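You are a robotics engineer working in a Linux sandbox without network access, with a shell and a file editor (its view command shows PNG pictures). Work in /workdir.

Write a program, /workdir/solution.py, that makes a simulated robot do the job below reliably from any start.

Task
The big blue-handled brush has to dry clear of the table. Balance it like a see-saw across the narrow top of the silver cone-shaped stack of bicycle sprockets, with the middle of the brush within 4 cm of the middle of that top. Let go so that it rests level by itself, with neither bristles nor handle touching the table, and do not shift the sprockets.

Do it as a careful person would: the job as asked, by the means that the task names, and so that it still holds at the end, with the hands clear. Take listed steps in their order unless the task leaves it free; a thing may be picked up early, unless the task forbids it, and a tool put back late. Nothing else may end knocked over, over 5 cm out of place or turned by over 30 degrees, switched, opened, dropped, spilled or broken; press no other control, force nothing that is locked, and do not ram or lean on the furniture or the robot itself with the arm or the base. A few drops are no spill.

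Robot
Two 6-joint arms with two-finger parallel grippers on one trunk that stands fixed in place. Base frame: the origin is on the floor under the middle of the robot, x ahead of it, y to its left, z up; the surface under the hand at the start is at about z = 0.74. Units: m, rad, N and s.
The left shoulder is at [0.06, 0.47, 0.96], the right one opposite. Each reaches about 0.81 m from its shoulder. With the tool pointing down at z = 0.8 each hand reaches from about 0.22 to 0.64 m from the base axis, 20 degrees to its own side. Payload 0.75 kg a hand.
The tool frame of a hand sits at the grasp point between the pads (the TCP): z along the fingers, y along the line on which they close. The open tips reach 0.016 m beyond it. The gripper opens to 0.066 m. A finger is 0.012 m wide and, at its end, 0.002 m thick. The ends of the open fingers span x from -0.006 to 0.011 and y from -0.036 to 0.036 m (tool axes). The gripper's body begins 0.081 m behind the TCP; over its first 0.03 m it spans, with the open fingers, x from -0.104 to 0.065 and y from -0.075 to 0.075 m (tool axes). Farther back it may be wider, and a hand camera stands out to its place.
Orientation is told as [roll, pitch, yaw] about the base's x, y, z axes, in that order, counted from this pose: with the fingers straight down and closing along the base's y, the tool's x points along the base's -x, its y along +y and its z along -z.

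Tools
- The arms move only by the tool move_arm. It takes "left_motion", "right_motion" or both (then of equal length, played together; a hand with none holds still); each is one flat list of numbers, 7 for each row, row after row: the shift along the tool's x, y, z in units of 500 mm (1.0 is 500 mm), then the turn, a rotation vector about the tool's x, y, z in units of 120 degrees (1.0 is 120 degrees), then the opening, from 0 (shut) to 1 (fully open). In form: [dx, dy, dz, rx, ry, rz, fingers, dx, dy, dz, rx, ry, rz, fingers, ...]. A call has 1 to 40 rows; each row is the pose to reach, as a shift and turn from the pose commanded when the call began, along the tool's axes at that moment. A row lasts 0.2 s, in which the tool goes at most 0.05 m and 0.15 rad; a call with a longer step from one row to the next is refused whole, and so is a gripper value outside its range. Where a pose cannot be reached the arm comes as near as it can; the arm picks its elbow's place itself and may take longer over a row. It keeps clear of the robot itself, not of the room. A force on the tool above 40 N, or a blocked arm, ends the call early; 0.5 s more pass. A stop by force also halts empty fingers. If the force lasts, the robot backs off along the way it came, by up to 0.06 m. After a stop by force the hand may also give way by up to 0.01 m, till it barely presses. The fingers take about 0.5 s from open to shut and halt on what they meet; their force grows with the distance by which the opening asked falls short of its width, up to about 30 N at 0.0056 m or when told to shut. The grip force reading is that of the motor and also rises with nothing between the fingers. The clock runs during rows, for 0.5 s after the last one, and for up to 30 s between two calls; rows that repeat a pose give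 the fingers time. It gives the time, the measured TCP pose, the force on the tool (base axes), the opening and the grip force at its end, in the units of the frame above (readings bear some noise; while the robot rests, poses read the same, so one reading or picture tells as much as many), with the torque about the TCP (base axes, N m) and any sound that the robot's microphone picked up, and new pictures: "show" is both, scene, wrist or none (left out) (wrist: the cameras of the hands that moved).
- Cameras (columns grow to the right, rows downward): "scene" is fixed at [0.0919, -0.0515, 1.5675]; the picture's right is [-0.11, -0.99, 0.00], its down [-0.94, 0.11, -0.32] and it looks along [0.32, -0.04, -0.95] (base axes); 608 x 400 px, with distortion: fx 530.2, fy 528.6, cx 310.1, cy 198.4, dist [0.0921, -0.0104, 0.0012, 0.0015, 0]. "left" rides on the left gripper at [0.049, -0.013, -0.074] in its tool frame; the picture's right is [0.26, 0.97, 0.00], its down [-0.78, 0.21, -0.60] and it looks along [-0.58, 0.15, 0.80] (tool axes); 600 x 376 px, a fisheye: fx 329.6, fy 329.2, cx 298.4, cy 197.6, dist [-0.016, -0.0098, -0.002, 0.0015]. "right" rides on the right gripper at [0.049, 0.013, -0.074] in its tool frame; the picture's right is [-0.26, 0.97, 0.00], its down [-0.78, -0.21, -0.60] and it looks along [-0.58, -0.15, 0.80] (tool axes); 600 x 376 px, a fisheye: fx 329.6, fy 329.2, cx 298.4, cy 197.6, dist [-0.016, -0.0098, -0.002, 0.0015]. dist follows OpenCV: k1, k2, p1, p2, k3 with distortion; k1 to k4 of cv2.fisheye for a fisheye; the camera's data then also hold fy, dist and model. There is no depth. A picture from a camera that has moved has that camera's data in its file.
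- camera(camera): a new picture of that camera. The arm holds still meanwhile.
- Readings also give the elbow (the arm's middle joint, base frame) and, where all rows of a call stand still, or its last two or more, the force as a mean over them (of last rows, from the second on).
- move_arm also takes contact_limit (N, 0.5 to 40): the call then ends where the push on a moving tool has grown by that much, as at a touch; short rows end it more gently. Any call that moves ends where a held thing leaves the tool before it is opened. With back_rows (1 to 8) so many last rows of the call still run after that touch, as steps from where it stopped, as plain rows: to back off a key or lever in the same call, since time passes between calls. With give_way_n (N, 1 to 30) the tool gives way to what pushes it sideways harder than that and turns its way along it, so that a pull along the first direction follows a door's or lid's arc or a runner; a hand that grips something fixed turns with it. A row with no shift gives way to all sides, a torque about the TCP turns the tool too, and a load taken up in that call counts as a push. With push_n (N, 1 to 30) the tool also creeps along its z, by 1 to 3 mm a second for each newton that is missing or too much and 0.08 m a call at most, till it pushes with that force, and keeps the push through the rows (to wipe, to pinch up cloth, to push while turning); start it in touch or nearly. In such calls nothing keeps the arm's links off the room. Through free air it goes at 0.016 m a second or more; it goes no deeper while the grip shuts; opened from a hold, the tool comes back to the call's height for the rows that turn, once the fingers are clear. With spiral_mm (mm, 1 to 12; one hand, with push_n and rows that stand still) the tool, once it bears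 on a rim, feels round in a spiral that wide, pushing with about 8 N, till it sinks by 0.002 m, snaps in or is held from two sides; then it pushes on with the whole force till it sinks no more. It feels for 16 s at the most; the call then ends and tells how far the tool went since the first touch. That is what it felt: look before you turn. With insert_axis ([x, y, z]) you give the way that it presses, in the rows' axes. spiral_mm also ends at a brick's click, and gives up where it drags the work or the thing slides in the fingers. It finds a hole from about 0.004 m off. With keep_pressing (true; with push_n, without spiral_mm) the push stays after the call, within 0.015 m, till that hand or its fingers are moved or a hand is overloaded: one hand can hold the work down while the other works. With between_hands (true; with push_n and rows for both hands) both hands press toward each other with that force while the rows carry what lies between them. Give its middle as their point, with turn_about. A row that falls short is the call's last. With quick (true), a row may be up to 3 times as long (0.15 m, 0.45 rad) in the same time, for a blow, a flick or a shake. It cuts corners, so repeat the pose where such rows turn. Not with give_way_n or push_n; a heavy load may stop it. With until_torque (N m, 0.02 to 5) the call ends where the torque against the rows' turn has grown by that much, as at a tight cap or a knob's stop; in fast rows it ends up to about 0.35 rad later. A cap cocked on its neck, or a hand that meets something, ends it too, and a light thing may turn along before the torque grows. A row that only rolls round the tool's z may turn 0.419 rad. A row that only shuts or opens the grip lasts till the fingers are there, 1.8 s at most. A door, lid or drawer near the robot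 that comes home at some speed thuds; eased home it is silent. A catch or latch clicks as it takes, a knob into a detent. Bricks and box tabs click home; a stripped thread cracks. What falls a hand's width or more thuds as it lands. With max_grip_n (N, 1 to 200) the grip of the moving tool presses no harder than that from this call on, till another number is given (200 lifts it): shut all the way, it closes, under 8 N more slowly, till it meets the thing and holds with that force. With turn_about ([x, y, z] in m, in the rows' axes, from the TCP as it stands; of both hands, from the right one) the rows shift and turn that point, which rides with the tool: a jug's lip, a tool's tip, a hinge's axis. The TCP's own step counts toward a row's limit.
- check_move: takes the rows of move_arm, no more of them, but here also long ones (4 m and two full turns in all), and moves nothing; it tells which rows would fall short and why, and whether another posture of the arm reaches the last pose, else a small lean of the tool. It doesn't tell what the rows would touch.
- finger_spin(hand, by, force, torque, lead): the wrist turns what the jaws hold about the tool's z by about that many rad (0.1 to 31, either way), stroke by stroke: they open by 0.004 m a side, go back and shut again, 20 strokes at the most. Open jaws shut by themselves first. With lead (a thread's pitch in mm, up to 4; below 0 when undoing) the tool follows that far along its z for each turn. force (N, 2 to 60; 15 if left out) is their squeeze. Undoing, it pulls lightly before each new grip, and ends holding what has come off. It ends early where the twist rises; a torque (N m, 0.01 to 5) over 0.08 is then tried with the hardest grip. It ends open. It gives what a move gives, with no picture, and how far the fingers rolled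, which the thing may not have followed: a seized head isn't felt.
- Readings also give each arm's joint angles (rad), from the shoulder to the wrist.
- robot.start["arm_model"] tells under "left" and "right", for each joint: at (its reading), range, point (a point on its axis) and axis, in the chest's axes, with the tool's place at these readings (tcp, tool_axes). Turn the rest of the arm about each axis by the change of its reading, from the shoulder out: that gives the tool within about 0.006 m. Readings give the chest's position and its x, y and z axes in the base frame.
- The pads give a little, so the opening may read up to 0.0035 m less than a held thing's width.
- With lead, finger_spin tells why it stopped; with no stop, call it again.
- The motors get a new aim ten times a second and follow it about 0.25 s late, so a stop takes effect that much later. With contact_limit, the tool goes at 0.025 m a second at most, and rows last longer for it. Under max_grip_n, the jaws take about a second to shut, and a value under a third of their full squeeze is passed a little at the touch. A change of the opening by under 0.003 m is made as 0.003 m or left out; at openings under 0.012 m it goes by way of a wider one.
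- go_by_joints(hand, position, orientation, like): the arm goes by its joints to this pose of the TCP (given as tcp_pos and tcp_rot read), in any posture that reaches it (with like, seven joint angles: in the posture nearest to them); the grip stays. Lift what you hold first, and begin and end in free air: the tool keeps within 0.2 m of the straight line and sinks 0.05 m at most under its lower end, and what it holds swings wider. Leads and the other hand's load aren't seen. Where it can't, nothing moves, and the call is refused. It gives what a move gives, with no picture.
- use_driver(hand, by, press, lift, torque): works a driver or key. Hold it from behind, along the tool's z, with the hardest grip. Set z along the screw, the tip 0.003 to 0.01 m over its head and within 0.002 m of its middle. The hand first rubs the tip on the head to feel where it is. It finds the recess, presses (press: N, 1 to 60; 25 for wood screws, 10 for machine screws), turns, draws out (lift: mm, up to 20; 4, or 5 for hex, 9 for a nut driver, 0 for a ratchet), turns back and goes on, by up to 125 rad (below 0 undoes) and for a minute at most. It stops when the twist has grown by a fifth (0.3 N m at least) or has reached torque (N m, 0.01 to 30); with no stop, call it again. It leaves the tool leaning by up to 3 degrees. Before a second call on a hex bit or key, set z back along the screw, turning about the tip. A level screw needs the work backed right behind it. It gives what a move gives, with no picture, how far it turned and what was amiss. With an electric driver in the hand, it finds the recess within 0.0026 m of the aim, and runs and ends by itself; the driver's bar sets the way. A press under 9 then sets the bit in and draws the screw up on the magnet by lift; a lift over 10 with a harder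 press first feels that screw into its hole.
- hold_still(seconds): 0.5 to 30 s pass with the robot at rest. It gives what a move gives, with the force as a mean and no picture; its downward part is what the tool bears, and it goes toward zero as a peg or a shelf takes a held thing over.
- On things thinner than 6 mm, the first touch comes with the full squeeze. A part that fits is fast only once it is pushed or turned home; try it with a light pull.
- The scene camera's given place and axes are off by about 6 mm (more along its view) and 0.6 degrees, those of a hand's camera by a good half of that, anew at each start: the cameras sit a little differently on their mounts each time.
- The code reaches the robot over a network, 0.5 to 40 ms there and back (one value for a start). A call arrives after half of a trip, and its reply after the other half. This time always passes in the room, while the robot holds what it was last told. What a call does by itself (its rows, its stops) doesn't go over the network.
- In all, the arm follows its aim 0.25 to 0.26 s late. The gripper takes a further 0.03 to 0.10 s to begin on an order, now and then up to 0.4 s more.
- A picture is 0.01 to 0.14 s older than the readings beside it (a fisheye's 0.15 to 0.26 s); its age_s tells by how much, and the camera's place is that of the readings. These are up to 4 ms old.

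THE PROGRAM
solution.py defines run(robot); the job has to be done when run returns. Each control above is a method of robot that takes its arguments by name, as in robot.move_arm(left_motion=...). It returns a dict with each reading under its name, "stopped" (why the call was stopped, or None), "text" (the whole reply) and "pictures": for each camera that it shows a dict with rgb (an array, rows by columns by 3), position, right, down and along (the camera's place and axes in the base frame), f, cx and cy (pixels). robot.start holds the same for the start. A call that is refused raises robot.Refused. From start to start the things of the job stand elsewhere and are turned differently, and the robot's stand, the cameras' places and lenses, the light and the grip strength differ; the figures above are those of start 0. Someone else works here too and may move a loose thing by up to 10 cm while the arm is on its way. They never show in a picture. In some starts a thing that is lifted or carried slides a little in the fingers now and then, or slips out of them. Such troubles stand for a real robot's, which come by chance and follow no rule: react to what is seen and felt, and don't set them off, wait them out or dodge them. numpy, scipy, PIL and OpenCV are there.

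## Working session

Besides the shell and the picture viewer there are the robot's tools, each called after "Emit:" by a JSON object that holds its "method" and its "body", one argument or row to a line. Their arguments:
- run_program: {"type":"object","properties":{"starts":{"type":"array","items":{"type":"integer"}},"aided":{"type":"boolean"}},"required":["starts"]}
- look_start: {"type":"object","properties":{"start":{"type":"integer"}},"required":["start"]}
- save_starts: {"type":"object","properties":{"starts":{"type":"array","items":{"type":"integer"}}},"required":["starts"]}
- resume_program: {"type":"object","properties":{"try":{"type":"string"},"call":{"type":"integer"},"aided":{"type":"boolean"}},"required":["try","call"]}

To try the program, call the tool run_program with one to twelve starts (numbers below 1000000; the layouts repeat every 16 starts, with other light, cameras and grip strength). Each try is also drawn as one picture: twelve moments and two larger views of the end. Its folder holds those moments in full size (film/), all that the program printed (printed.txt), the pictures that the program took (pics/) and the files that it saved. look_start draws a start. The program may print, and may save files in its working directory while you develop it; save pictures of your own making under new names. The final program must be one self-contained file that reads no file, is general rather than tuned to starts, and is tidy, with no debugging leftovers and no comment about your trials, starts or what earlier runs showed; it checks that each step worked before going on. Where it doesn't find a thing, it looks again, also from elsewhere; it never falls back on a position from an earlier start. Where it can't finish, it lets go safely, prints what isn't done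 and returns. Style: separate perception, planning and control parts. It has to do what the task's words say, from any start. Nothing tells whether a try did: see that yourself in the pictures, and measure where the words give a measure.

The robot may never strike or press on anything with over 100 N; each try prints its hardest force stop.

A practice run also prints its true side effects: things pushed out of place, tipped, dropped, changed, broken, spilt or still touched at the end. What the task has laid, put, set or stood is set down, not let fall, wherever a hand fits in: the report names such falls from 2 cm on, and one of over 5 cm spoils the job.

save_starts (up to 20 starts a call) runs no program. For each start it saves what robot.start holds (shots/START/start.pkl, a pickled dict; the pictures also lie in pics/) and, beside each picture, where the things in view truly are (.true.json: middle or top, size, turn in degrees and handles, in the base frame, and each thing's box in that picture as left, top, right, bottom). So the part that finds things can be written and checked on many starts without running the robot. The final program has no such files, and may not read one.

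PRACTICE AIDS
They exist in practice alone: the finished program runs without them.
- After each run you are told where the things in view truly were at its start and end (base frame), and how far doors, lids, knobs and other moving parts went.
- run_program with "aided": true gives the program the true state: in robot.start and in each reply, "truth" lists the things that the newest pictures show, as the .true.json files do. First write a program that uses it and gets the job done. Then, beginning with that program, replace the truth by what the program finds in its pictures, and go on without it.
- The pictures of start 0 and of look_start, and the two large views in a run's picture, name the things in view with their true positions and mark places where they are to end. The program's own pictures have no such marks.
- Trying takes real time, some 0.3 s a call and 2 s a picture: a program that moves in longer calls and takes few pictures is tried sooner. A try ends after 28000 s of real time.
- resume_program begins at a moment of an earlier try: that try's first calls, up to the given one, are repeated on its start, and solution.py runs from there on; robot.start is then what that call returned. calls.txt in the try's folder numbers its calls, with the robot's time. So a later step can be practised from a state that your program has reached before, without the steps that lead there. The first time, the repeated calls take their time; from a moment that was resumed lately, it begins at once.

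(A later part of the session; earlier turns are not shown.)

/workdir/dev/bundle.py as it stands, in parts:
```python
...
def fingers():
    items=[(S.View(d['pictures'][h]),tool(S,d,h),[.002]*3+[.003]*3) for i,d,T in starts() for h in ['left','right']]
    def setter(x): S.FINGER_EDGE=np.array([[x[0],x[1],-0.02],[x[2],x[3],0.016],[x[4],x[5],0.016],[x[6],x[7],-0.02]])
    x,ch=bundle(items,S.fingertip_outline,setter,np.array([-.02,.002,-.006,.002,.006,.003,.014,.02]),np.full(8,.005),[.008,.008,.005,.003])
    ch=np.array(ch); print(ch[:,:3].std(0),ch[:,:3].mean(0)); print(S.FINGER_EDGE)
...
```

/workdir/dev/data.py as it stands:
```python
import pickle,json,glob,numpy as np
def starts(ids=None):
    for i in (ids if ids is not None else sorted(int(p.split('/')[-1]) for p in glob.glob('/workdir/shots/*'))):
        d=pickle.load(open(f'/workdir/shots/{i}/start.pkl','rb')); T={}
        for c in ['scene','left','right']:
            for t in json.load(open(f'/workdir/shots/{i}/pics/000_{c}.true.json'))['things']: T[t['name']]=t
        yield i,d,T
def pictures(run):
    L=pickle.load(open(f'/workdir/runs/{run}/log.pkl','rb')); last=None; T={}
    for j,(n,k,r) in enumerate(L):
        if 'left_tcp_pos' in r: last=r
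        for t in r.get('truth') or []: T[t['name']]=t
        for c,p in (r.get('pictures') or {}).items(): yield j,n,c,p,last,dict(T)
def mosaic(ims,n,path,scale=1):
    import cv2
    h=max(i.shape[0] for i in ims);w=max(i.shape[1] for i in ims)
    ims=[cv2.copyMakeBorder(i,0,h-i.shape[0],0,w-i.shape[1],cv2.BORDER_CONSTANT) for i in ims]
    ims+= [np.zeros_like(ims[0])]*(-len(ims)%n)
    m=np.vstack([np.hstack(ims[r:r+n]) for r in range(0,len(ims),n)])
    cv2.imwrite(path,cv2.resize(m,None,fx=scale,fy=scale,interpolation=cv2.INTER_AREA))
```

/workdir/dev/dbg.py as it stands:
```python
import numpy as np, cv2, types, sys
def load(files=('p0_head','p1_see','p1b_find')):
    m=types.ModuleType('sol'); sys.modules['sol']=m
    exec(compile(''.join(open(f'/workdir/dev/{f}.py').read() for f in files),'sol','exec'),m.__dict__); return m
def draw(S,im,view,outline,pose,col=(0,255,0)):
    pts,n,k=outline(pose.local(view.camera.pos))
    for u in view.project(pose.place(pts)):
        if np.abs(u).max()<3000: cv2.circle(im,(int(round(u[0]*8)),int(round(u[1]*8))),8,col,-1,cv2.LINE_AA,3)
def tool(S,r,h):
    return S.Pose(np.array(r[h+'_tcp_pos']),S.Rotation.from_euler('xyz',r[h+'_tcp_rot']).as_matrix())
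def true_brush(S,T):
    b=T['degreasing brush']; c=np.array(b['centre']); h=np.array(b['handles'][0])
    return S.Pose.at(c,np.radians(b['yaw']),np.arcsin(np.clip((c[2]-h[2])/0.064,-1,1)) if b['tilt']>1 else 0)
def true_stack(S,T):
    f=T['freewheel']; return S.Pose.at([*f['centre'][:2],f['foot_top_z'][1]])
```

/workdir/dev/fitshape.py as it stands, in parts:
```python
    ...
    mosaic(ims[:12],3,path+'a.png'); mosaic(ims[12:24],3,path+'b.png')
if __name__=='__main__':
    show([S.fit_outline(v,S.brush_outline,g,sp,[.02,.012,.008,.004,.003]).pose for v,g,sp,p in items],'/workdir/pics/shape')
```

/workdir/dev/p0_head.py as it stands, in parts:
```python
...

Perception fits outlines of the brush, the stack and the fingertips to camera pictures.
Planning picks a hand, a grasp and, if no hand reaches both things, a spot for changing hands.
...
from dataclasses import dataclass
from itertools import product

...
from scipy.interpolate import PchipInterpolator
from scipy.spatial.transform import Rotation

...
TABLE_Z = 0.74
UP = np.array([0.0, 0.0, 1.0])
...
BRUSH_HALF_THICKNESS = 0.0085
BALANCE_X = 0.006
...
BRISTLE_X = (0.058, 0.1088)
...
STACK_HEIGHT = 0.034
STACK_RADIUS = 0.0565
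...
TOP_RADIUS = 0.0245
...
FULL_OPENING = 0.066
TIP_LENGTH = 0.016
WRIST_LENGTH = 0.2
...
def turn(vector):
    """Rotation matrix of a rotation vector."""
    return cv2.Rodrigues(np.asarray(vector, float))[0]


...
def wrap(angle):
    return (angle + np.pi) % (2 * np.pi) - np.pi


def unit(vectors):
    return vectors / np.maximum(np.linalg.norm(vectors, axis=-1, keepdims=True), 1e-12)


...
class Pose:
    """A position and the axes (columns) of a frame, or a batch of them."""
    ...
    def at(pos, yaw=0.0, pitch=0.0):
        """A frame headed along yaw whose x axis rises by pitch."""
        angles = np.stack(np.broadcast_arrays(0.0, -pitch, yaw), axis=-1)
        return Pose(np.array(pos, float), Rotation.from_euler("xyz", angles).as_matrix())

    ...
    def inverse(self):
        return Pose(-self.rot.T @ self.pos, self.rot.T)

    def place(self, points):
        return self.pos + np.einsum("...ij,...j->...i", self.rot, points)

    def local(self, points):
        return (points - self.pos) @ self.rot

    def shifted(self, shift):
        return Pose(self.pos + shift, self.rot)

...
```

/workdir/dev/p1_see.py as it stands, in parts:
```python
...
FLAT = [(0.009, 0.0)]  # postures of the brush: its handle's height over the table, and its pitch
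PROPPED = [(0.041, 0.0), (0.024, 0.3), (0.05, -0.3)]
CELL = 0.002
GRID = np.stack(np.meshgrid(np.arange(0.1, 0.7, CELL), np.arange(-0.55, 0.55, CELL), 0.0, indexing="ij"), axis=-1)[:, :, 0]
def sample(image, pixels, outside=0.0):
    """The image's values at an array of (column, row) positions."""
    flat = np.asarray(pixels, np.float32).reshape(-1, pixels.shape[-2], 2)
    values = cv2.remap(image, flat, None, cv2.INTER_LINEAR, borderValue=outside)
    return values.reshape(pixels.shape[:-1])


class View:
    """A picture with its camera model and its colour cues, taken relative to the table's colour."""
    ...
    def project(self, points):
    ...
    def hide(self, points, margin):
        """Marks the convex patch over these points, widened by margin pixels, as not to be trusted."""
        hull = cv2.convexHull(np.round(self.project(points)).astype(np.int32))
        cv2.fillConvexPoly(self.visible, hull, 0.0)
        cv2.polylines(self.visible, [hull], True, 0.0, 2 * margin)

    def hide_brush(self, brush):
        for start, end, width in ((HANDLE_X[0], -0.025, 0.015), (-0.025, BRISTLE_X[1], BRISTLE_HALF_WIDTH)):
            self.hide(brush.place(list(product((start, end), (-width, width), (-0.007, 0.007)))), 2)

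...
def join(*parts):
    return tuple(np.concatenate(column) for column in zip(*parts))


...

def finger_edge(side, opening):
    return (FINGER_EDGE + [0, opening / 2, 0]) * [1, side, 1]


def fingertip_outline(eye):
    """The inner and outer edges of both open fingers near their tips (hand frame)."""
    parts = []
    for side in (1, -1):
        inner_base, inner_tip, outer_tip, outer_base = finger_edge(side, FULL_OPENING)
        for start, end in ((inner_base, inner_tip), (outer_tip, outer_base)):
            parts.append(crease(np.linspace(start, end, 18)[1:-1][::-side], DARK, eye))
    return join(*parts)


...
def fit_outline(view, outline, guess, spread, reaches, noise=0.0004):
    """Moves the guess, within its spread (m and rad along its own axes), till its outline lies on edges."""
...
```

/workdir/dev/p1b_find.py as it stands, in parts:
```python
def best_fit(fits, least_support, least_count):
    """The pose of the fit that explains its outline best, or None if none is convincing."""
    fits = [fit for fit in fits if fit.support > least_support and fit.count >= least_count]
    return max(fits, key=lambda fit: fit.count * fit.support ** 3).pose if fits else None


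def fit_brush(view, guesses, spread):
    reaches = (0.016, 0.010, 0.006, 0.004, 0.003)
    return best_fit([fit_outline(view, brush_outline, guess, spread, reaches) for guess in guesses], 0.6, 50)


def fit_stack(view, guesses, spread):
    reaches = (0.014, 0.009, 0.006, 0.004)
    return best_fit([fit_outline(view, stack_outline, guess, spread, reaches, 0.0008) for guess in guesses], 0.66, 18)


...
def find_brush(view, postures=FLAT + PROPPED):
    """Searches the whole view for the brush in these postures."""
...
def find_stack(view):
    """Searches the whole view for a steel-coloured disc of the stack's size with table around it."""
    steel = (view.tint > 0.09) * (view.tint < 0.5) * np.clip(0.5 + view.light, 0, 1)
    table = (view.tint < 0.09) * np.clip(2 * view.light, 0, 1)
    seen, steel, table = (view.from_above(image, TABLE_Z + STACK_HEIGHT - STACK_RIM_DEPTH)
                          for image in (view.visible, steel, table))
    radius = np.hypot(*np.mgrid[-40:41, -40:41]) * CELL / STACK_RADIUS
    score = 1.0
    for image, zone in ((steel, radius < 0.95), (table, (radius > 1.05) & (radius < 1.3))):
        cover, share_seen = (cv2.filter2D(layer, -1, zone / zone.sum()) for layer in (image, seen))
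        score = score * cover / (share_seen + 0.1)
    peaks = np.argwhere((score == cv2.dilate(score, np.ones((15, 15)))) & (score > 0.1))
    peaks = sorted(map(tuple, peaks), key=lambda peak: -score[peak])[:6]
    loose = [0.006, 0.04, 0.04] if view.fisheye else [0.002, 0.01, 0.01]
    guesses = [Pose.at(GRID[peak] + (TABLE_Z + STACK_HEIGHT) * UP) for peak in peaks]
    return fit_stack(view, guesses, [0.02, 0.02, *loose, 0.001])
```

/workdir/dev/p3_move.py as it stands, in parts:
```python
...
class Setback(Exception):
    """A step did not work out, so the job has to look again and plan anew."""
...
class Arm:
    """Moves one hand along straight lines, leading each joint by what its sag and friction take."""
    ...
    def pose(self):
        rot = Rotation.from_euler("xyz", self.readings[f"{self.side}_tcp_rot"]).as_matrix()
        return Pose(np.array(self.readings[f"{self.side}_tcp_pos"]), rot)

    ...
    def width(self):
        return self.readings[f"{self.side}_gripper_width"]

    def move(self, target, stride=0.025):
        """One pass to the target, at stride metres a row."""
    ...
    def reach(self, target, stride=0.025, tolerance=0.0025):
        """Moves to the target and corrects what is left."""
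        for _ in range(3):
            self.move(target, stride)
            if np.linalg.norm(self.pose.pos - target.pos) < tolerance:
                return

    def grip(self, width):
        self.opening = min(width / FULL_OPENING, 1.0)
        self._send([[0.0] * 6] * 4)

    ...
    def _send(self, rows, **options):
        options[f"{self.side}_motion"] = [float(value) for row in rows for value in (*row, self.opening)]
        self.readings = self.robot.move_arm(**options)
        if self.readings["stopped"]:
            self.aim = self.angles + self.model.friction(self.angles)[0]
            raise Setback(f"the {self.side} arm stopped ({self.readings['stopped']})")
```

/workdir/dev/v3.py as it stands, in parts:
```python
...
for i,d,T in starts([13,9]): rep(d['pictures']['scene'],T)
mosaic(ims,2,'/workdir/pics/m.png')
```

```bash
cd /workdir/dev; python3 - <<'E'
s=open('p1_see.py').read()
s=s.replace('def fingertip_outline(eye):','def fingertip_outline(opening, eye):').replace('both open fingers','both fingers').replace('finger_edge(side, FULL_OPENING)','finger_edge(side, opening)')
open('p1_see.py','w').write(s)
s=open('p0_head.py').read()
s=s.replace('from itertools import product','from functools import partial\nfrom itertools import product').replace('from scipy.spatial','from scipy.ndimage import distance_transform_edt\nfrom scipy.spatial')
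open('p0_head.py','w').write(s)
s=open('p1b_find.py').read()
s=s.replace('def fit_stack(view, guesses, spread):','def fit_stack(view, guesses, spread, least_count):').replace('''    return best_fit([fit_outline(view, stack_outline, guess, spread, reaches, 0.0008) for guess in guesses], 0.66, 18)''','''    fits = [fit_outline(view, stack_outline, guess, spread, reaches, noise=0.0008) for guess in guesses]
    return best_fit(fits, 0.66, least_count)''').replace('*loose, 0.001])','*loose, 0.001], 26)')
s+='''

def find_things(view):
    """The brush and the stack, each None if it is not seen. The brush counts as flat unless it lies over the stack."""
    flat, propped = find_brush(view, FLAT), find_brush(view, PROPPED)
    if propped or flat:
        view.hide_brush(propped or flat)
    stack = find_stack(view)
    if stack and propped and np.all(np.abs(propped.local(stack.pos)[:2]) < [0.13, 0.05]):
        return propped, stack
    return flat or propped, stack


class HandEye:
    """Makes views of a hand camera's pictures. The fingertips in them tell how the camera truly sits."""

    def __init__(self):
        self.offset, self.support = np.zeros(3), 0.5

    def view(self, picture, hand, opening):
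        view = View(picture)
        if opening > FULL_OPENING - 0.002:
            fit = fit_outline(view, partial(fingertip_outline, opening), hand,
                              [0.003] * 3 + [0.001] * 3, (0.008, 0.008, 0.005, 0.003))
            if fit.support > self.support:
                self.offset, self.support = hand.local(fit.pose.pos), fit.support
        view.camera = view.camera.shifted(-hand.rot @ self.offset)
        for side in (1, -1):
            edge = finger_edge(side, opening)
            view.hide(hand.place(np.vstack([edge, 1.9 * edge[[0, 3]] - 0.9 * edge[[1, 2]]])), 5)
        return view


class Scene:
    """Where the brush and the stack are, and how much bare table there is round each point."""

    def __init__(self, view, brush, stack):
        self.brush, self.stack = brush, stack
        bare = sample(((view.light > 0.5) & (np.abs(view.tint) < 0.35)).astype(np.float32),
                      view.project(GRID + TABLE_Z * UP)) > 0.5
        if brush:
            x, y, _ = np.moveaxis(brush.local(GRID + brush.pos[2] * UP), -1, 0)
            covered = (np.abs(x) < 0.12) & (np.abs(y) < 0.037)
            bare = bare[tuple(distance_transform_edt(covered, return_indices=True)[1])]
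        if stack:
            bare &= np.linalg.norm((GRID - stack.pos)[..., :2], axis=-1) > STACK_RADIUS
        self.bare_distance = distance_transform_edt(bare).astype(np.float32) * CELL

    def room(self, points):
        """The distance from each point to the nearest other thing or to the table's edge."""
        cells = (points - GRID[0, 0])[..., 1::-1] / CELL
        return sample(self.bare_distance, cells.reshape(-1, 2)).reshape(points.shape[:-1])
'''
open('p1b_find.py','w').write(s)
s=open('dbg.py').read().replace("'p1b_find')","'p1b_find','p2_plan','p3_move','p4_job')")
open('dbg.py','w').write(s)
E
cat > p2_plan.py <<'E'


# ======================================================================================
# Planning
# ======================================================================================

STRETCH_RANGE = (0.2, 0.575)  # from shoulder to wrist
MAX_ROLL = np.radians(152)
MAX_TILT = np.radians(20)
TIP_DEPTH = 0.006  # of the fingertips under the middle of the brush
CARRY_HEIGHT = 0.06
SECOND_PICK_COST = 1.5
DEAD_END_COST = 100.0
YAWS = np.radians(np.arange(0, 360, 10))


def bearing(shoulder, pos):
    return np.arctan2(pos[..., 1] - shoulder[1], pos[..., 0] - shoulder[0])


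def wrist_roll(shoulder, hand):
    """How far the hand is turned from heading straight away from its shoulder."""
    return wrap(hand.yaw - bearing(shoulder, hand.pos))


def strain(shoulder, hand):
    """A cost for holding the hand at a pose. It is infinite where the arm cannot work."""
    stretch = np.linalg.norm(hand.place(WRIST_LENGTH * UP) - shoulder, axis=-1)
    roll = np.abs(wrist_roll(shoulder, hand)) / MAX_ROLL
    cost = (np.maximum(stretch - 0.46, 0) / 0.1) ** 4 + 0.2 * roll ** 2
    return np.where((stretch > STRETCH_RANGE[0]) & (stretch < STRETCH_RANGE[1]) & (roll < 1), cost, np.inf)


def within_reach(shoulder, hand):
    """The pose, drawn in and turned back as far as it takes for the arm to hold it."""
    outward = hand.place(WRIST_LENGTH * UP) - shoulder
    hand = hand.shifted(-unit(outward * [1, 1, 0]) * max(np.linalg.norm(outward) - 0.555, 0))
    roll = wrist_roll(shoulder, hand)
    return Pose(hand.pos, turn(UP * (np.clip(roll, -MAX_ROLL, MAX_ROLL) - roll)) @ hand.rot)


def overview_pose(shoulder, point, yaw, wrist_height=0.315):
    """A pose from which the hand's camera sees the point between the fingers."""
    return within_reach(shoulder, Pose.at(point + wrist_height * UP, yaw, -0.26) @ Pose.at(-WRIST_LENGTH * UP))


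def beside_pose(shoulder, hand, stack):
    """The hand's pose, shifted so that its camera sees the stack's top past the brush that it holds."""
    sight = hand.rot @ [-0.02, 0.06 * np.sign(shoulder[1]), -0.05]
    return within_reach(shoulder, hand.shifted((stack.pos - sight - hand.pos) * [1, 1, 0]))


def lowest_z(brush):
    return brush.pos[2] - BRUSH_HALF_THICKNESS - BRISTLE_X[1] * abs(np.sin(brush.pitch))


def balanced_pose(stack, yaw):
    return Pose.at(stack.pos, yaw) @ Pose.at([-BALANCE_X, 0, BRUSH_HALF_THICKNESS])


def is_centred(brush, stack, slack=0.0):
    """Whether the brush's weight lies well within the stack's top."""
    x, y, _ = brush.local(stack.pos)
    return abs(x - BALANCE_X) < 0.017 + slack and abs(y) < 0.011 + slack


def is_balanced(brush, stack):
    gap = -brush.local(stack.pos)[2] - BRUSH_HALF_THICKNESS
    return is_centred(brush, stack) and abs(brush.pitch) < np.radians(11) and abs(gap) < 0.015


@dataclass(frozen=True)
class Grasp:
    """A hold across the brush at x. The hand heads for the bristles (way 1) or the handle (way -1)."""
    x: float
    width: float
    opening: float
    way: int
    tilt: float
    cost: float

    def hand(self, brush):
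        tilt = np.clip(self.tilt + self.way * brush.pitch, -MAX_TILT, MAX_TILT)
        tips = Pose.at(brush.place([self.x, 0, -TIP_DEPTH]), brush.yaw + np.arccos(self.way), tilt)
        return tips @ Pose.at(TIP_LENGTH * UP)

    def load(self, brush):
        """The brush's pose in the hand's frame."""
        return self.hand(brush).inverse() @ brush


# The ferrule's flat sides, close to the centre of mass, give the best hold; the handle's neck needs less room.
GRASPS = [Grasp(x, width, opening, way, tilt, cost + 0.5 * (way < 0) + 0.6 * abs(tilt))
          for x, width, opening, cost in ((0.03, 0.051, FULL_OPENING, 0.0), (-0.033, 0.021, 0.045, 0.8))
          for way in (1, -1) for tilt in (0.0, 0.26, -0.26)]


def finger_cost(scene, grasp, hand):
    """A cost for the open fingertips being near other things. It is infinite where they would meet the stack."""
    cost = 0.0
    for side in (1, -1):
        tip = hand.place([0, side * (grasp.opening / 2 + 0.003), -TIP_LENGTH])
        offset = tip - scene.stack.pos
        cone_radius = TOP_RADIUS - offset[..., 2] * (STACK_RADIUS - TOP_RADIUS) / STACK_HEIGHT
        gap = np.maximum(np.linalg.norm(offset[..., :2], axis=-1) - cone_radius, offset[..., 2] + 0.012)
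        cost = cost + np.where(gap > 0.002, 100 * np.maximum(0.015 - gap, 0), np.inf)
        cost = cost + 60 * np.maximum(0.015 - scene.room(tip), 0)
    return cost


def pick_cost(scene, shoulder, grasp, brush):
    hand = grasp.hand(brush)
    return grasp.cost + strain(shoulder, hand) + finger_cost(scene, grasp, hand)


@dataclass
class Placing:
    """Where the brush is to be put, and what that costs together with all that has to follow."""
    brush: Pose
    on_stack: bool
    cost: float


def plan_balancing(scene, shoulder, load):
    """The best heading for balancing the brush: easy for the arm, with both ends over bare table."""
    brushes = balanced_pose(scene.stack, YAWS)
    cost = strain(shoulder, brushes @ load.inverse())
    for end in (-0.1, 0.1):
        cost = cost + 10 * np.maximum(0.04 - scene.room(brushes.place([end, 0, 0])), 0)
    return Placing(brushes[cost.argmin()], True, cost.min())


class Planner:
    """Chooses the grasp and the placing. If no hand reaches both things, the brush changes hands on the table."""

    def __init__(self, scene, shoulders):
        self.scene, self.shoulders = scene, shoulders
        x, y, yaw = (grid.ravel() for grid in np.meshgrid(np.arange(0.2, 0.5, 0.015), np.arange(-0.3, 0.3, 0.025), YAWS))
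        self.spots = Pose.at(np.c_[x, y, np.full(len(x), TABLE_Z + BRUSH_HALF_THICKNESS)], yaw)
        margin = np.min([scene.room(self.spots.place([along, 0, 0])) - (0.03 if along > -0.02 else 0.015)
                         for along in np.linspace(-0.1, 0.09, 9)], axis=0)
        onward = np.full(len(x), DEAD_END_COST)
        for shoulder, grasp in product(shoulders, GRASPS) if scene.stack else ():
            balancing = plan_balancing(scene, shoulder, grasp.load(self.spots[0]))
            onward = np.minimum(onward, pick_cost(scene, shoulder, grasp, self.spots) + balancing.cost)
        crowding = np.where(margin > 0.005, (np.maximum(0.04 - margin, 0) / 0.025) ** 2, np.inf)
        self.spot_costs = SECOND_PICK_COST + crowding + onward

    def laying(self, shoulder, load):
        """The best spot on the table for the brush that a hand holds."""
        cost = self.spot_costs + strain(shoulder, self.spots @ load.inverse())
        return Placing(self.spots[cost.argmin()], False, cost.min())

    def placing(self, shoulder, load):
        options = [self.laying(shoulder, load)]
        if self.scene.stack:
            options.append(plan_balancing(self.scene, shoulder, load))
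        return min(options, key=lambda option: option.cost)

    def picking(self):
        """The index of the hand and the grasp that get the job done at the least cost; None if none does."""
        brush = self.scene.brush
        costs = {(index, grasp): pick_cost(self.scene, shoulder, grasp, brush) + self.placing(shoulder, grasp.load(brush)).cost
                 for (index, shoulder), grasp in product(enumerate(self.shoulders), GRASPS)}
        best = min(costs, key=costs.get)
        return best if costs[best] < DEAD_END_COST else None
E
cat > p4_job.py <<'E'


class Hand:
    """An arm with its camera: looks, picks the brush and puts it down, each under the camera's guidance."""
    CLEAR_Z = TABLE_Z + 0.1

    def __init__(self, robot, side):
        self.arm, self.eye = Arm(robot, side), HandEye()
        self.shoulder = self.arm.shoulder
        self.load = None  # the held brush's pose in the hand's frame
        self.opening = FULL_OPENING

    def look(self):
        picture = self.arm.picture()
        return self.eye.view(picture, self.arm.pose, self.arm.width)

    def travel(self, target):
        """Rises clear of the things on the table and goes to the target, or to that height over it."""
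        start = self._raised(self.arm.pose)
        if start.pos[2] > self.arm.pose.pos[2] + 0.008:
            self.arm.move(start, stride=0.012)
        if not self.load and self.arm.opening < 1:
            self.arm.grip(FULL_OPENING)
        self.arm.move(self._raised(target), stride=0.02 if self.load else 0.035)

    def step_aside(self):
        """Gets out of the scene camera's view, with the brush if it is still between the fingers."""
        if self.load:
            self.arm.grip(0)
            if self.arm.width < 0.012:
                self.load = None
        side = np.sign(self.shoulder[1])
        if self.load:
            target = Pose.at([0.38, 0.38 * side, TABLE_Z], wrist_roll(self.shoulder, self.arm.pose), self.arm.pose.pitch)
        else:
            target = Pose.at([0.33, 0.47 * side, TABLE_Z + 0.19])
        if np.linalg.norm(self._raised(target).pos - self.arm.pose.pos) > 0.02:
            self.travel(within_reach(self.shoulder, target))

    def inspect(self, brush, yaw):
        """Looks closely at where the brush should be. Gives the brush and, if it is in view, the stack."""
        self.travel(overview_pose(self.shoulder, brush.pos, yaw))
        view = self.look()
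        seen = find_brush(view)
        if not seen or np.linalg.norm((seen.pos - brush.pos)[:2]) > 0.04 or abs(wrap(seen.yaw - brush.yaw)) > 0.25:
            raise Setback("the brush is not where it was")
        view.hide_brush(seen)
        return seen, find_stack(view)

    def pick(self, grasp, brush):
        self.opening = grasp.opening
        self.travel(within_reach(self.shoulder, grasp.hand(brush)))
        if grasp.opening < FULL_OPENING:
            self.arm.grip(grasp.opening)
        brush = self._line_up(grasp, brush, 0.028, [0.008, 0.003, 0.008])
        brush = self._line_up(grasp, brush, 0.0, [0.006, 0.005, 0.003])
        self.arm.grip(0)
        if abs(self.arm.width - grasp.width) > 0.007:
            self.arm.grip(grasp.opening)
            raise Setback("the fingers did not close on the brush")
        self.load = self.arm.pose.inverse() @ brush
        self._check_load()
        self.travel(self.arm.pose)
        self._check_load()

    def balance(self, yaw, stack):
        """Sets the held brush down across the stack's top. Gives the pose in which it was let go."""
        self.travel(beside_pose(self.shoulder, self._holding(balanced_pose(stack, yaw)), stack))
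        seen = find_stack(self._check_load())
        if not seen or np.linalg.norm(seen.pos - stack.pos) > 0.04:
            raise Setback("the stack is not where it was")
        stack = seen
        for gap in (0.02, 0.006, 0.006, 0.006):
            self.arm.reach(self._holding(balanced_pose(stack, yaw)).shifted(gap * UP), stride=0.012)
            stack = fit_stack(self._check_load(), [stack], [0.004, 0.004, 0.003, 0.02, 0.02, 0.001], 10) or stack
            error = balanced_pose(stack, yaw).local((self.arm.pose @ self.load).pos)
            if gap < 0.01 and np.all(np.abs(error[:2]) < [0.005, 0.004]):
                return self._let_go(balanced_pose(stack, yaw))
        raise Setback("the brush does not line up with the stack")

    def lay(self, spot):
        """Lays the held brush on the table."""
        self.travel(self._holding(spot))
        stack = find_stack(self._check_load())
        if stack and np.all(np.abs(spot.local(stack.pos)[:2]) < STACK_RADIUS + np.array([0.1, 0.02])):
            raise Setback("the stack stands where the brush was to be laid")
        self.arm.reach(self._holding(spot).shifted(0.012 * UP), stride=0.012)
        self._let_go(spot)

    def _raised(self, pose):
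        missing = TABLE_Z + CARRY_HEIGHT - lowest_z(pose @ self.load) if self.load else self.CLEAR_Z - pose.pos[2]
        return pose.shifted(max(missing, 0) * UP)

    def _holding(self, brush):
        """The hand's pose that puts the held brush at this pose."""
        hand = brush @ self.load.inverse()
        if abs(hand.pitch) > 1.5 * MAX_TILT or abs(wrist_roll(self.shoulder, hand)) > MAX_ROLL + 0.25:
            raise Setback("the brush has turned too far in the fingers")
        return hand

    def _line_up(self, grasp, brush, height, tolerance):
        """Brings the fingers to this height over their grasp, till the camera shows them there."""
        for _ in range(4):
            self.arm.reach(grasp.hand(brush).shifted(height * UP), stride=0.012)
            brush = fit_brush(self.look(), [brush], [0.008, 0.008, 0.006, 0.03, 0.04, 0.06])
            if not brush:
                raise Setback("the brush has moved")
            error = grasp.hand(brush).shifted(height * UP).local(self.arm.pose.pos)
            if np.all(np.abs(error) < tolerance):
                return brush
        raise Setback("the fingers do not line up with the brush")

    def _check_load(self):
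        """Measures anew how the brush sits in the fingers. Gives the view with the brush masked."""
        view, hand = self.look(), self.arm.pose
        spread = [0.01, 0.004, 0.004, 0.02, 0.08, 0.06]
        slid = [hand @ Pose.at([shift, 0, 0], 0, pitch) @ self.load for shift, pitch in product((0, -0.02, 0.02), (0, -0.25, 0.25))]
        brush = fit_brush(view, slid, spread)
        if self.arm.width < 0.012 or not brush:
            raise Setback("the brush does not sit in the fingers")
        self.load = hand.inverse() @ brush
        view.hide_brush(brush)
        return view

    def _let_go(self, brush):
        """Lowers the brush till it bears lightly at this pose, opens the fingers and draws them up."""
        self.arm.move(self._holding(brush).shifted(-0.003 * UP), stride=0.004)
        brush, self.load = self.arm.pose @ self.load, None
        self.arm.grip(max(self.opening, self.arm.width + 0.02))
        self.arm.move(self.arm.pose.shifted(0.035 * UP), stride=0.008)
        return brush


# ======================================================================================
# The job
# ======================================================================================

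ROUNDS = 10
LOOKOUTS = [(0.36, 0.2), (0.36, 0.08), (0.36, 0.32), (0.3, -0.02), (0.48, 0.16)]  # x, and y toward the hand's own side


def search(hands, brush, stack):
    """Looks over the table with the free hands' cameras for what the scene camera has missed."""
    held = any(hand.load for hand in hands)
    for hand in hands:
        for x, y in LOOKOUTS:
            if hand.load or (stack and (brush or held)):
                break
            point = np.array([x, y * np.sign(hand.shoulder[1]), TABLE_Z])
            hand.travel(overview_pose(hand.shoulder, point, 0.0, wrist_height=0.42))
            seen_brush, seen_stack = find_things(hand.look())
            brush, stack = brush or seen_brush, stack or seen_stack
        hand.step_aside()
    return None if held else brush, stack


def survey(robot, hands):
    for hand in hands:
        hand.step_aside()
    view = View(robot.camera(camera="scene")["pictures"]["scene"])
    return Scene(view, *search(hands, *find_things(view)))


def advance(hands, scene):
    """Takes the brush one placing further. Tells whether a hand's camera then shows it balanced."""
    planner = Planner(scene, [hand.shoulder for hand in hands])
    hand = next((hand for hand in hands if hand.load), None)
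    if not hand:
        if not (scene.brush and scene.stack):
            raise Setback("the stack is not to be seen" if scene.brush else "the brush is not to be seen")
        picking = planner.picking()
        if not picking:
            raise Setback("no hand can take the brush to the stack")
        hand, grasp = hands[picking[0]], picking[1]
        brush, stack = hand.inspect(scene.brush, grasp.hand(scene.brush).yaw)
        if stack and is_balanced(brush, stack):
            return True
        hand.pick(grasp, brush)

    placing = planner.placing(hand.shoulder, hand.load)
    if not np.isfinite(placing.cost):
        raise Setback("there is no place for the brush")
    if not placing.on_stack:
        hand.lay(placing.brush)
        return False
    brush, stack = hand.inspect(hand.balance(placing.brush.yaw, scene.stack), hand.arm.pose.yaw)
    return bool(stack) and is_balanced(brush, stack)


def run(robot):
    hands = [Hand(robot, "left"), Hand(robot, "right")]
    balanced = False
    for _ in range(ROUNDS):
        try:
            scene = survey(robot, hands)
            if balanced and scene.brush and scene.stack and is_centred(scene.brush, scene.stack, slack=0.01):
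                print("Done: the brush rests level on the sprocket stack.")
                return
            balanced = False
            balanced = advance(hands, scene)
        except Setback as setback:
            print(f"Looking again: {setback}.")
    print("Not done: the brush is not balanced on the sprocket stack.")
E
cat > t2.py <<'E'
from data import *; from dbg import *; import time
S=load(); np.set_printoptions(precision=3,suppress=True,linewidth=200); ims=[]
SH=[np.array([0.06,0.47,0.96]),np.array([0.06,-0.47,0.96])]
def rep(tag,p,T):
    v=S.View(p); b,s=S.find_things(v); sc=S.Scene(v,b,s); t0=time.time(); P=S.Planner(sc,SH); pk=P.picking() if b else None
    im=cv2.cvtColor(np.clip(sc.bare_distance*3000+60*(sc.bare_distance>0),0,255).astype(np.uint8),cv2.COLOR_GRAY2BGR)
    def line(b,col):
        q=((b.place(np.array([[-.11,0,0],[.11,0,0]]))-S.GRID[0,0])[:,1::-1]/S.CELL).astype(int); cv2.arrowedLine(im,tuple(map(int,q[0])),tuple(map(int,q[1])),col,3)
    if pk:
        i,g=pk; pl=P.placing(SH[i],g.load(b)); line(b,(255,0,0)); line(pl.brush,(0,255,0) if pl.on_stack else (0,0,255))
        print(tag,'LR'[i],g.x,g.way,g.tilt,round(float(S.pick_cost(sc,SH[i],g,b)),2),pl.on_stack,round(pl.cost,2),round(time.time()-t0,2))
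    else: print(tag,None)
    ims.append(im[::-1,::-1].copy())
for r in sorted(glob.glob('/workdir/runs/00[67]_*')):
    for j,n,c,p,l,T in pictures(r.split('/')[-1]):
        if j>0 and c=='scene': rep(r[-7:],p,T)
for i,d,T in starts([3,10,13,14,9]): rep(i,d['pictures']['scene'],T)
mosaic(ims,3,'/workdir/pics/m.png',0.8)
E
python3 t2.py
```

```text
start11 R 0.03 1 -0.26 0.27 True 0.28 0.67
start11 R 0.03 -1 0.26 0.72 True 0.49 0.67
start15 R 0.03 1 0.26 0.26 True 0.1 0.67
start15 R -0.033 1 0.0 0.83 True 0.07 0.69
start17 R -0.033 1 0.26 1.0 True 0.35 0.68
start20 R 0.03 1 0.0 0.05 False 2.11 0.68
start21 R 0.03 1 0.0 0.0 False 1.97 0.69
start22 L 0.03 1 -0.26 0.66 True 0.16 0.69
start23 L -0.033 1 0.26 1.56 True 0.03 0.67
start24 R -0.033 1 0.26 1.05 True 0.75 0.68
3 R 0.03 1 0.0 0.03 False 2.11 0.67
10 R 0.03 -1 0.0 0.51 False 1.7 0.67
13 R 0.03 -1 0.0 0.5 False 1.79 0.68
14 R 0.03 1 0.0 0.11 False 1.95 0.69
9 R -0.033 1 0.26 0.96 True 0.13 0.67
```

View /workdir/pics/m.png

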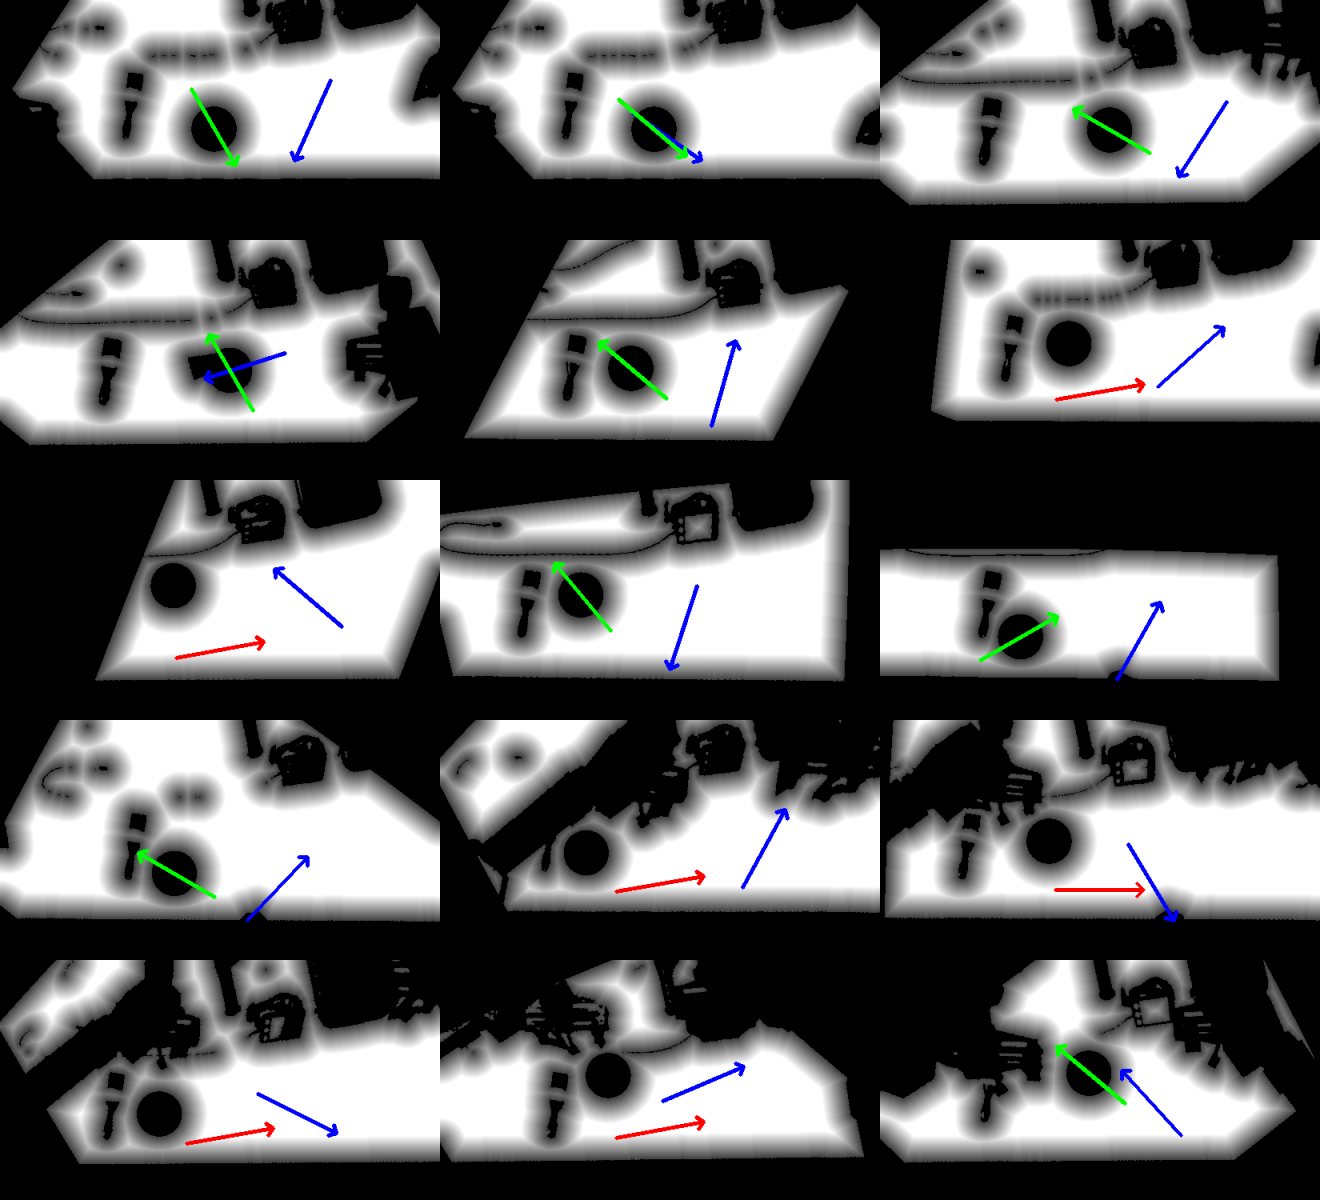

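```bash
cd /workdir/dev; cat > proxy.py <<'E'


# ---------------- development only ----------------
import pickle as _pickle, sys as _sys
class _Proxy:
    def __init__(s,r): s.r=r; s.start=r.start; s.Refused=r.Refused; s.log=[('start',{},r.start)]
    def __getattr__(s,n):
        def f(**k):
            fr=_sys._getframe(1); names=[]
            while fr and fr.f_code.co_name!='run': names.append(fr.f_code.co_name); fr=fr.f_back
            r=getattr(s.r,n)(**k); s.log.append((n+':'+'/'.join(x for x in names[::-1] if x not in('_send','_follow')),k,r)); return r
        return f
_run=run; _best=best_fit; _move=Arm.move; _pick=Hand.pick
def _note(n,**k): PROXY.log.append(('note:'+n,k,{}))
def best_fit(fits,*a):
    p=_best(fits,*a); f=next((f for f in fits if f.pose is p),None) or max(fits,key=lambda f:f.count,default=None)
    _note(_sys._getframe(1).f_code.co_name,by=_sys._getframe(2).f_code.co_name,ok=p is not None,fit=f and (f.pose.pos,f.pose.rot,float(f.support),f.count)); return p
def _mv(s,t,stride=0.025):
    _note('target',side=s.side,pos=t.pos,rot=t.rot); return _move(s,t,stride)
def _pk(s,g,b):
    _note('grasp',side=s.arm.side,g=(g.x,g.way,g.tilt),offset=s.eye.offset,support=s.eye.support); return _pick(s,g,b)
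Arm.move=_mv; Hand.pick=_pk
def run(robot):
    global PROXY
    PROXY=_Proxy(robot)
    try: _run(PROXY)
    finally: _pickle.dump(PROXY.log,open('log.pkl','wb'))
E
cat > build.sh <<'E'
cd /workdir/dev; cat p0_head.py p1_see.py p1b_find.py p2_plan.py p3_move.py p4_job.py $@ > ../solution.py; python3 -c "import sys; sys.path.insert(0,'..'); sys.dont_write_bytecode=True; import solution"
E
cat > rep.py <<'E'
import sys,pickle; from dbg import *; from data import *
S=load(); np.set_printoptions(precision=1,suppress=True,linewidth=220)
def rep(run,level=1,pics=False):
    L=pickle.load(open(f'/workdir/runs/{run}/log.pkl','rb')); T={}; ims=[]; tgt=None; im=None; last=L[0][2]; side='right'; off={'left':np.zeros(3),'right':np.zeros(3)}; print('==',run)
    eyes={s:S.HandEye() for s in off}; cam=None; call=0
    for j,(n,k,r) in enumerate(L):
        if not n.startswith('note') and j: call+=1
        if 'left_tcp_pos' in r: last=r
        for t in r.get('truth') or []: T[t['name']]=t
        if n=='note:target': tgt=k; side=k['side']
        if n=='note:grasp': print(' GRASP',k['side'],k['g'],k['offset']*1000,round(k['support'],2))
        if r.get('stopped'): print(call,'STOP',n,r['stopped'])
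        if n.startswith('move_arm') and level>1 and not r.get('pictures'):
            print(call,' ',n[9:],r['t'],(np.array(r[side+'_tcp_pos'])-tgt['pos'])*1000,'z',r[side+'_tcp_pos'][2],'F',r[side+'_force'],'w',r[side+'_gripper_width'])
        for c,p in (r.get('pictures') or {}).items():
            if j==0: continue
            cam=c; tag=n.split(':')[1].replace('/look/picture','').replace('advance/',''); first=True
            if pics:
                v=S.View(p) if c=='scene' else eyes[c].view(p,tool(S,last,c),last[c+'_gripper_width'])
                im=cv2.cvtColor(p['rgb'],cv2.COLOR_RGB2BGR).copy(); ims.append(im); cv2.putText(im,f'{call} {tag}',(5,20),0,0.6,(0,255,255),2)
        if n in('note:fit_brush','note:fit_stack'):
            s=f"{call:3d} {tag[:22]:22s} {n[9:]} "+('ok ' if k['ok'] else 'NO ')
            if k['fit']:
                P=S.Pose(*k['fit'][:2]); s+=f"{k['fit'][2]:.2f} {k['fit'][3]:3d} "
                if pics: draw(S,im,v,S.brush_outline if 'brush' in n else S.stack_outline,P,(0,255,0) if k['ok'] else (0,0,255))
                if 'brush' in n:
                    B=P; s+=f"pitch {np.degrees(P.pitch):.0f} "
                    if cam!='scene': s+=f"hand@{P.local(tool(S,last,cam).place(-S.TIP_LENGTH*S.UP))*1000} "
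                    if T: tb=true_brush(S,T); s+=f"err {(P.pos-tb.pos)*1000} true z {tb.pos[2]} p {np.degrees(tb.pitch):.0f}"
                else:
                    s+=f"rel {B.local(P.pos)*1000} z {P.pos[2]:.3f} "
                    if T: s+=f"true {true_brush(S,T).local(true_stack(S,T).pos)*1000}"
            if level: print(s)
    if pics:
        for i in range(0,len(ims),12): mosaic(ims[i:i+12],3,f'/workdir/pics/r{i//12}.png',0.9)
if __name__=='__main__':
    for r in sys.argv[2:]: rep(r,int(sys.argv[1][0]),'p' in sys.argv[1])
E
bash build.sh proxy.py
```

```text
(no output)
```

Emit:
{"method": "run_program", "body": {
  "starts": [0,20],
  "aided": true
}}

```text
start 0: the program ran to its end; ended at 47 s after 35 calls; force stops 0; side effects: none; picture: runs/008_start0/film.png
truly, at the start (base frame, m): degreasing brush middle [0.385, -0.129, 0.748], turned 14.0 degrees; freewheel middle [0.425, 0.001, 0.757], turned -92.0 degrees; freewheel sprockets middle [0.425, 0.001, 0.752], turned to 0.0 degrees (shut 0.0, open 360.0); grease brush middle [0.38, 0.22, 0.746], turned -10.0 degrees; plus key middle [0.566, -0.154, 0.785], slid to -0.0 (shut 0.0, open 0.002); power key middle [0.553, -0.156, 0.771], slid to -0.0 (shut 0.0, open 0.002); display lead middle [0.573, -0.061, 0.752]; minus key middle [0.54, -0.158, 0.757], slid to -0.0 (shut 0.0, open 0.002); handlebar display middle [0.583, -0.181, 0.767], turned -90.0 degrees; display plug middle [0.575, 0.296, 0.744], turned 180.0 degrees; throttle grip middle [0.654, -0.069, 0.76], turned to -0.0 degrees (shut 0.0, open 65.0); zip slider middle [0.608, -0.287, 0.765], slid to 0.0 (shut 0.0, open 0.197); throttle lead middle [0.714, 0.152, 0.744]; twist throttle middle [0.73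, -0.065, 0.761], turned -78.0 degrees; left clamp screw middle [0.713, -0.165, 0.75], turned to 0.0 degrees (shut 0.0, open 360.0); hose clamp middle [0.719, -0.146, 0.75], turned -90.0 degrees
truly, at the end (base frame, m): degreasing brush middle [0.426, -0.002, 0.782], turned 67.0 degrees; freewheel middle [0.425, 0.001, 0.757], turned -92.0 degrees; grease brush middle [0.38, 0.22, 0.746], turned -10.0 degrees; display plug middle [0.575, 0.296, 0.744], turned 180.0 degrees; zip slider middle [0.608, -0.287, 0.765], slid to 0.0 (shut 0.0, open 0.197); handlebar display middle [0.583, -0.181, 0.767], turned -90.0 degrees; minus key middle [0.54, -0.158, 0.757], slid to -0.0 (shut 0.0, open 0.002); power key middle [0.553, -0.156, 0.771], slid to -0.0 (shut 0.0, open 0.002); plus key middle [0.566, -0.154, 0.785], slid to -0.0 (shut 0.0, open 0.002); case lid middle [0.718, -0.362, 0.78], turned to -0.0 degrees (shut 0.0, open 170.0); zip case middle [0.718, -0.362, 0.754], turned -78.0 degrees
truly, parts that move: freewheel sprockets turns from 0 (shut) to 360 (open) degrees: 0 at the start, 0 to 0 on the way, 0 at the end; plus key slides from 0 (shut) to 2 (open) mm: -0 at the start, -0 to -0 on the way, -0 at the end; power key slides from 0 (shut) to 2 (open) mm: -0 at the start, -0 to -0 on the way, -0 at the end; minus key slides from 0 (shut) to 2 (open) mm: -0 at the start, -0 to -0 on the way, -0 at the end; throttle grip turns from 0 (shut) to 65 (open) degrees: -0 at the start, -0 to -0 on the way, -0 at the end; zip slider slides from 0 (shut) to 197 (open) mm: 0 at the start, 0 to 0 on the way, 0 at the end; left clamp screw turns from 0 (shut) to 360 (open) degrees: 0 at the start, 0 to 0 on the way, 0 at the end; case lid turns from 0 (shut) to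 170 (open) degrees: -0 at the start, -0 to -0 on the way, -0 at the end
Done: the brush rests level on the sprocket stack.

start 20: the program ran to its end; ended at 89 s after 65 calls; force stops 0; side effects: none; picture: runs/008_start20/film.png
truly, at the start (base frame, m): degreasing brush middle [0.414, -0.235, 0.748], turned -48.0 degrees; freewheel middle [0.445, 0.073, 0.757], turned 119.0 degrees; freewheel sprockets middle [0.445, 0.073, 0.752], turned to 0.0 degrees (shut 0.0, open 360.0); grease brush middle [0.43, 0.22, 0.746], turned -10.0 degrees; plus key middle [0.616, -0.154, 0.785], slid to -0.0 (shut 0.0, open 0.002); zip slider middle [0.658, -0.287, 0.765], slid to 0.0 (shut 0.0, open 0.197); handlebar display middle [0.633, -0.181, 0.767], turned -90.0 degrees; power key middle [0.603, -0.156, 0.771], slid to -0.0 (shut 0.0, open 0.002); minus key middle [0.59, -0.157, 0.757], slid to -0.0 (shut 0.0, open 0.002); display lead middle [0.623, -0.061, 0.752]; case lid middle [0.768, -0.362, 0.78], turned to -0.0 degrees (shut 0.0, open 170.0); zip case middle [0.768, -0.362, 0.754], turned -78.0 degrees; display plug middle [0.625, 0.296, 0.744], turned 180.0 degrees
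truly, at the end (base frame, m): degreasing brush middle [0.444, 0.077, 0.782], turned -47.0 degrees; freewheel middle [0.445, 0.073, 0.757], turned 119.0 degrees; grease brush middle [0.43, 0.22, 0.746], turned -10.0 degrees; display plug middle [0.625, 0.296, 0.744], turned 180.0 degrees; zip slider middle [0.658, -0.287, 0.765], slid to 0.0 (shut 0.0, open 0.197); handlebar display middle [0.633, -0.181, 0.767], turned -90.0 degrees; minus key middle [0.59, -0.157, 0.757], slid to -0.0 (shut 0.0, open 0.002)
truly, parts that move: freewheel sprockets turns from 0 (shut) to 360 (open) degrees: 0 at the start, 0 to 0 on the way, 0 at the end; plus key slides from 0 (shut) to 2 (open) mm: -0 at the start, -0 to -0 on the way, -0 at the end; zip slider slides from 0 (shut) to 197 (open) mm: 0 at the start, 0 to 0 on the way, 0 at the end; power key slides from 0 (shut) to 2 (open) mm: -0 at the start, -0 to -0 on the way, -0 at the end; minus key slides from 0 (shut) to 2 (open) mm: -0 at the start, -0 to -0 on the way, -0 at the end; case lid turns from 0 (shut) to 170 (open) degrees: -0 at the start, -0 to -0 on the way, -0 at the end; throttle grip turns from 0 (shut) to 65 (open) degrees: -0 at the start, -0 to -0 on the way, -0 at the end; left clamp band turns from 0 (shut) to 15 (open) degrees: -0 at the start, -0 to -0 on the way, -0 at the end
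Looking again: the brush has moved.
Done: the brush rests level on the sprocket stack.
```

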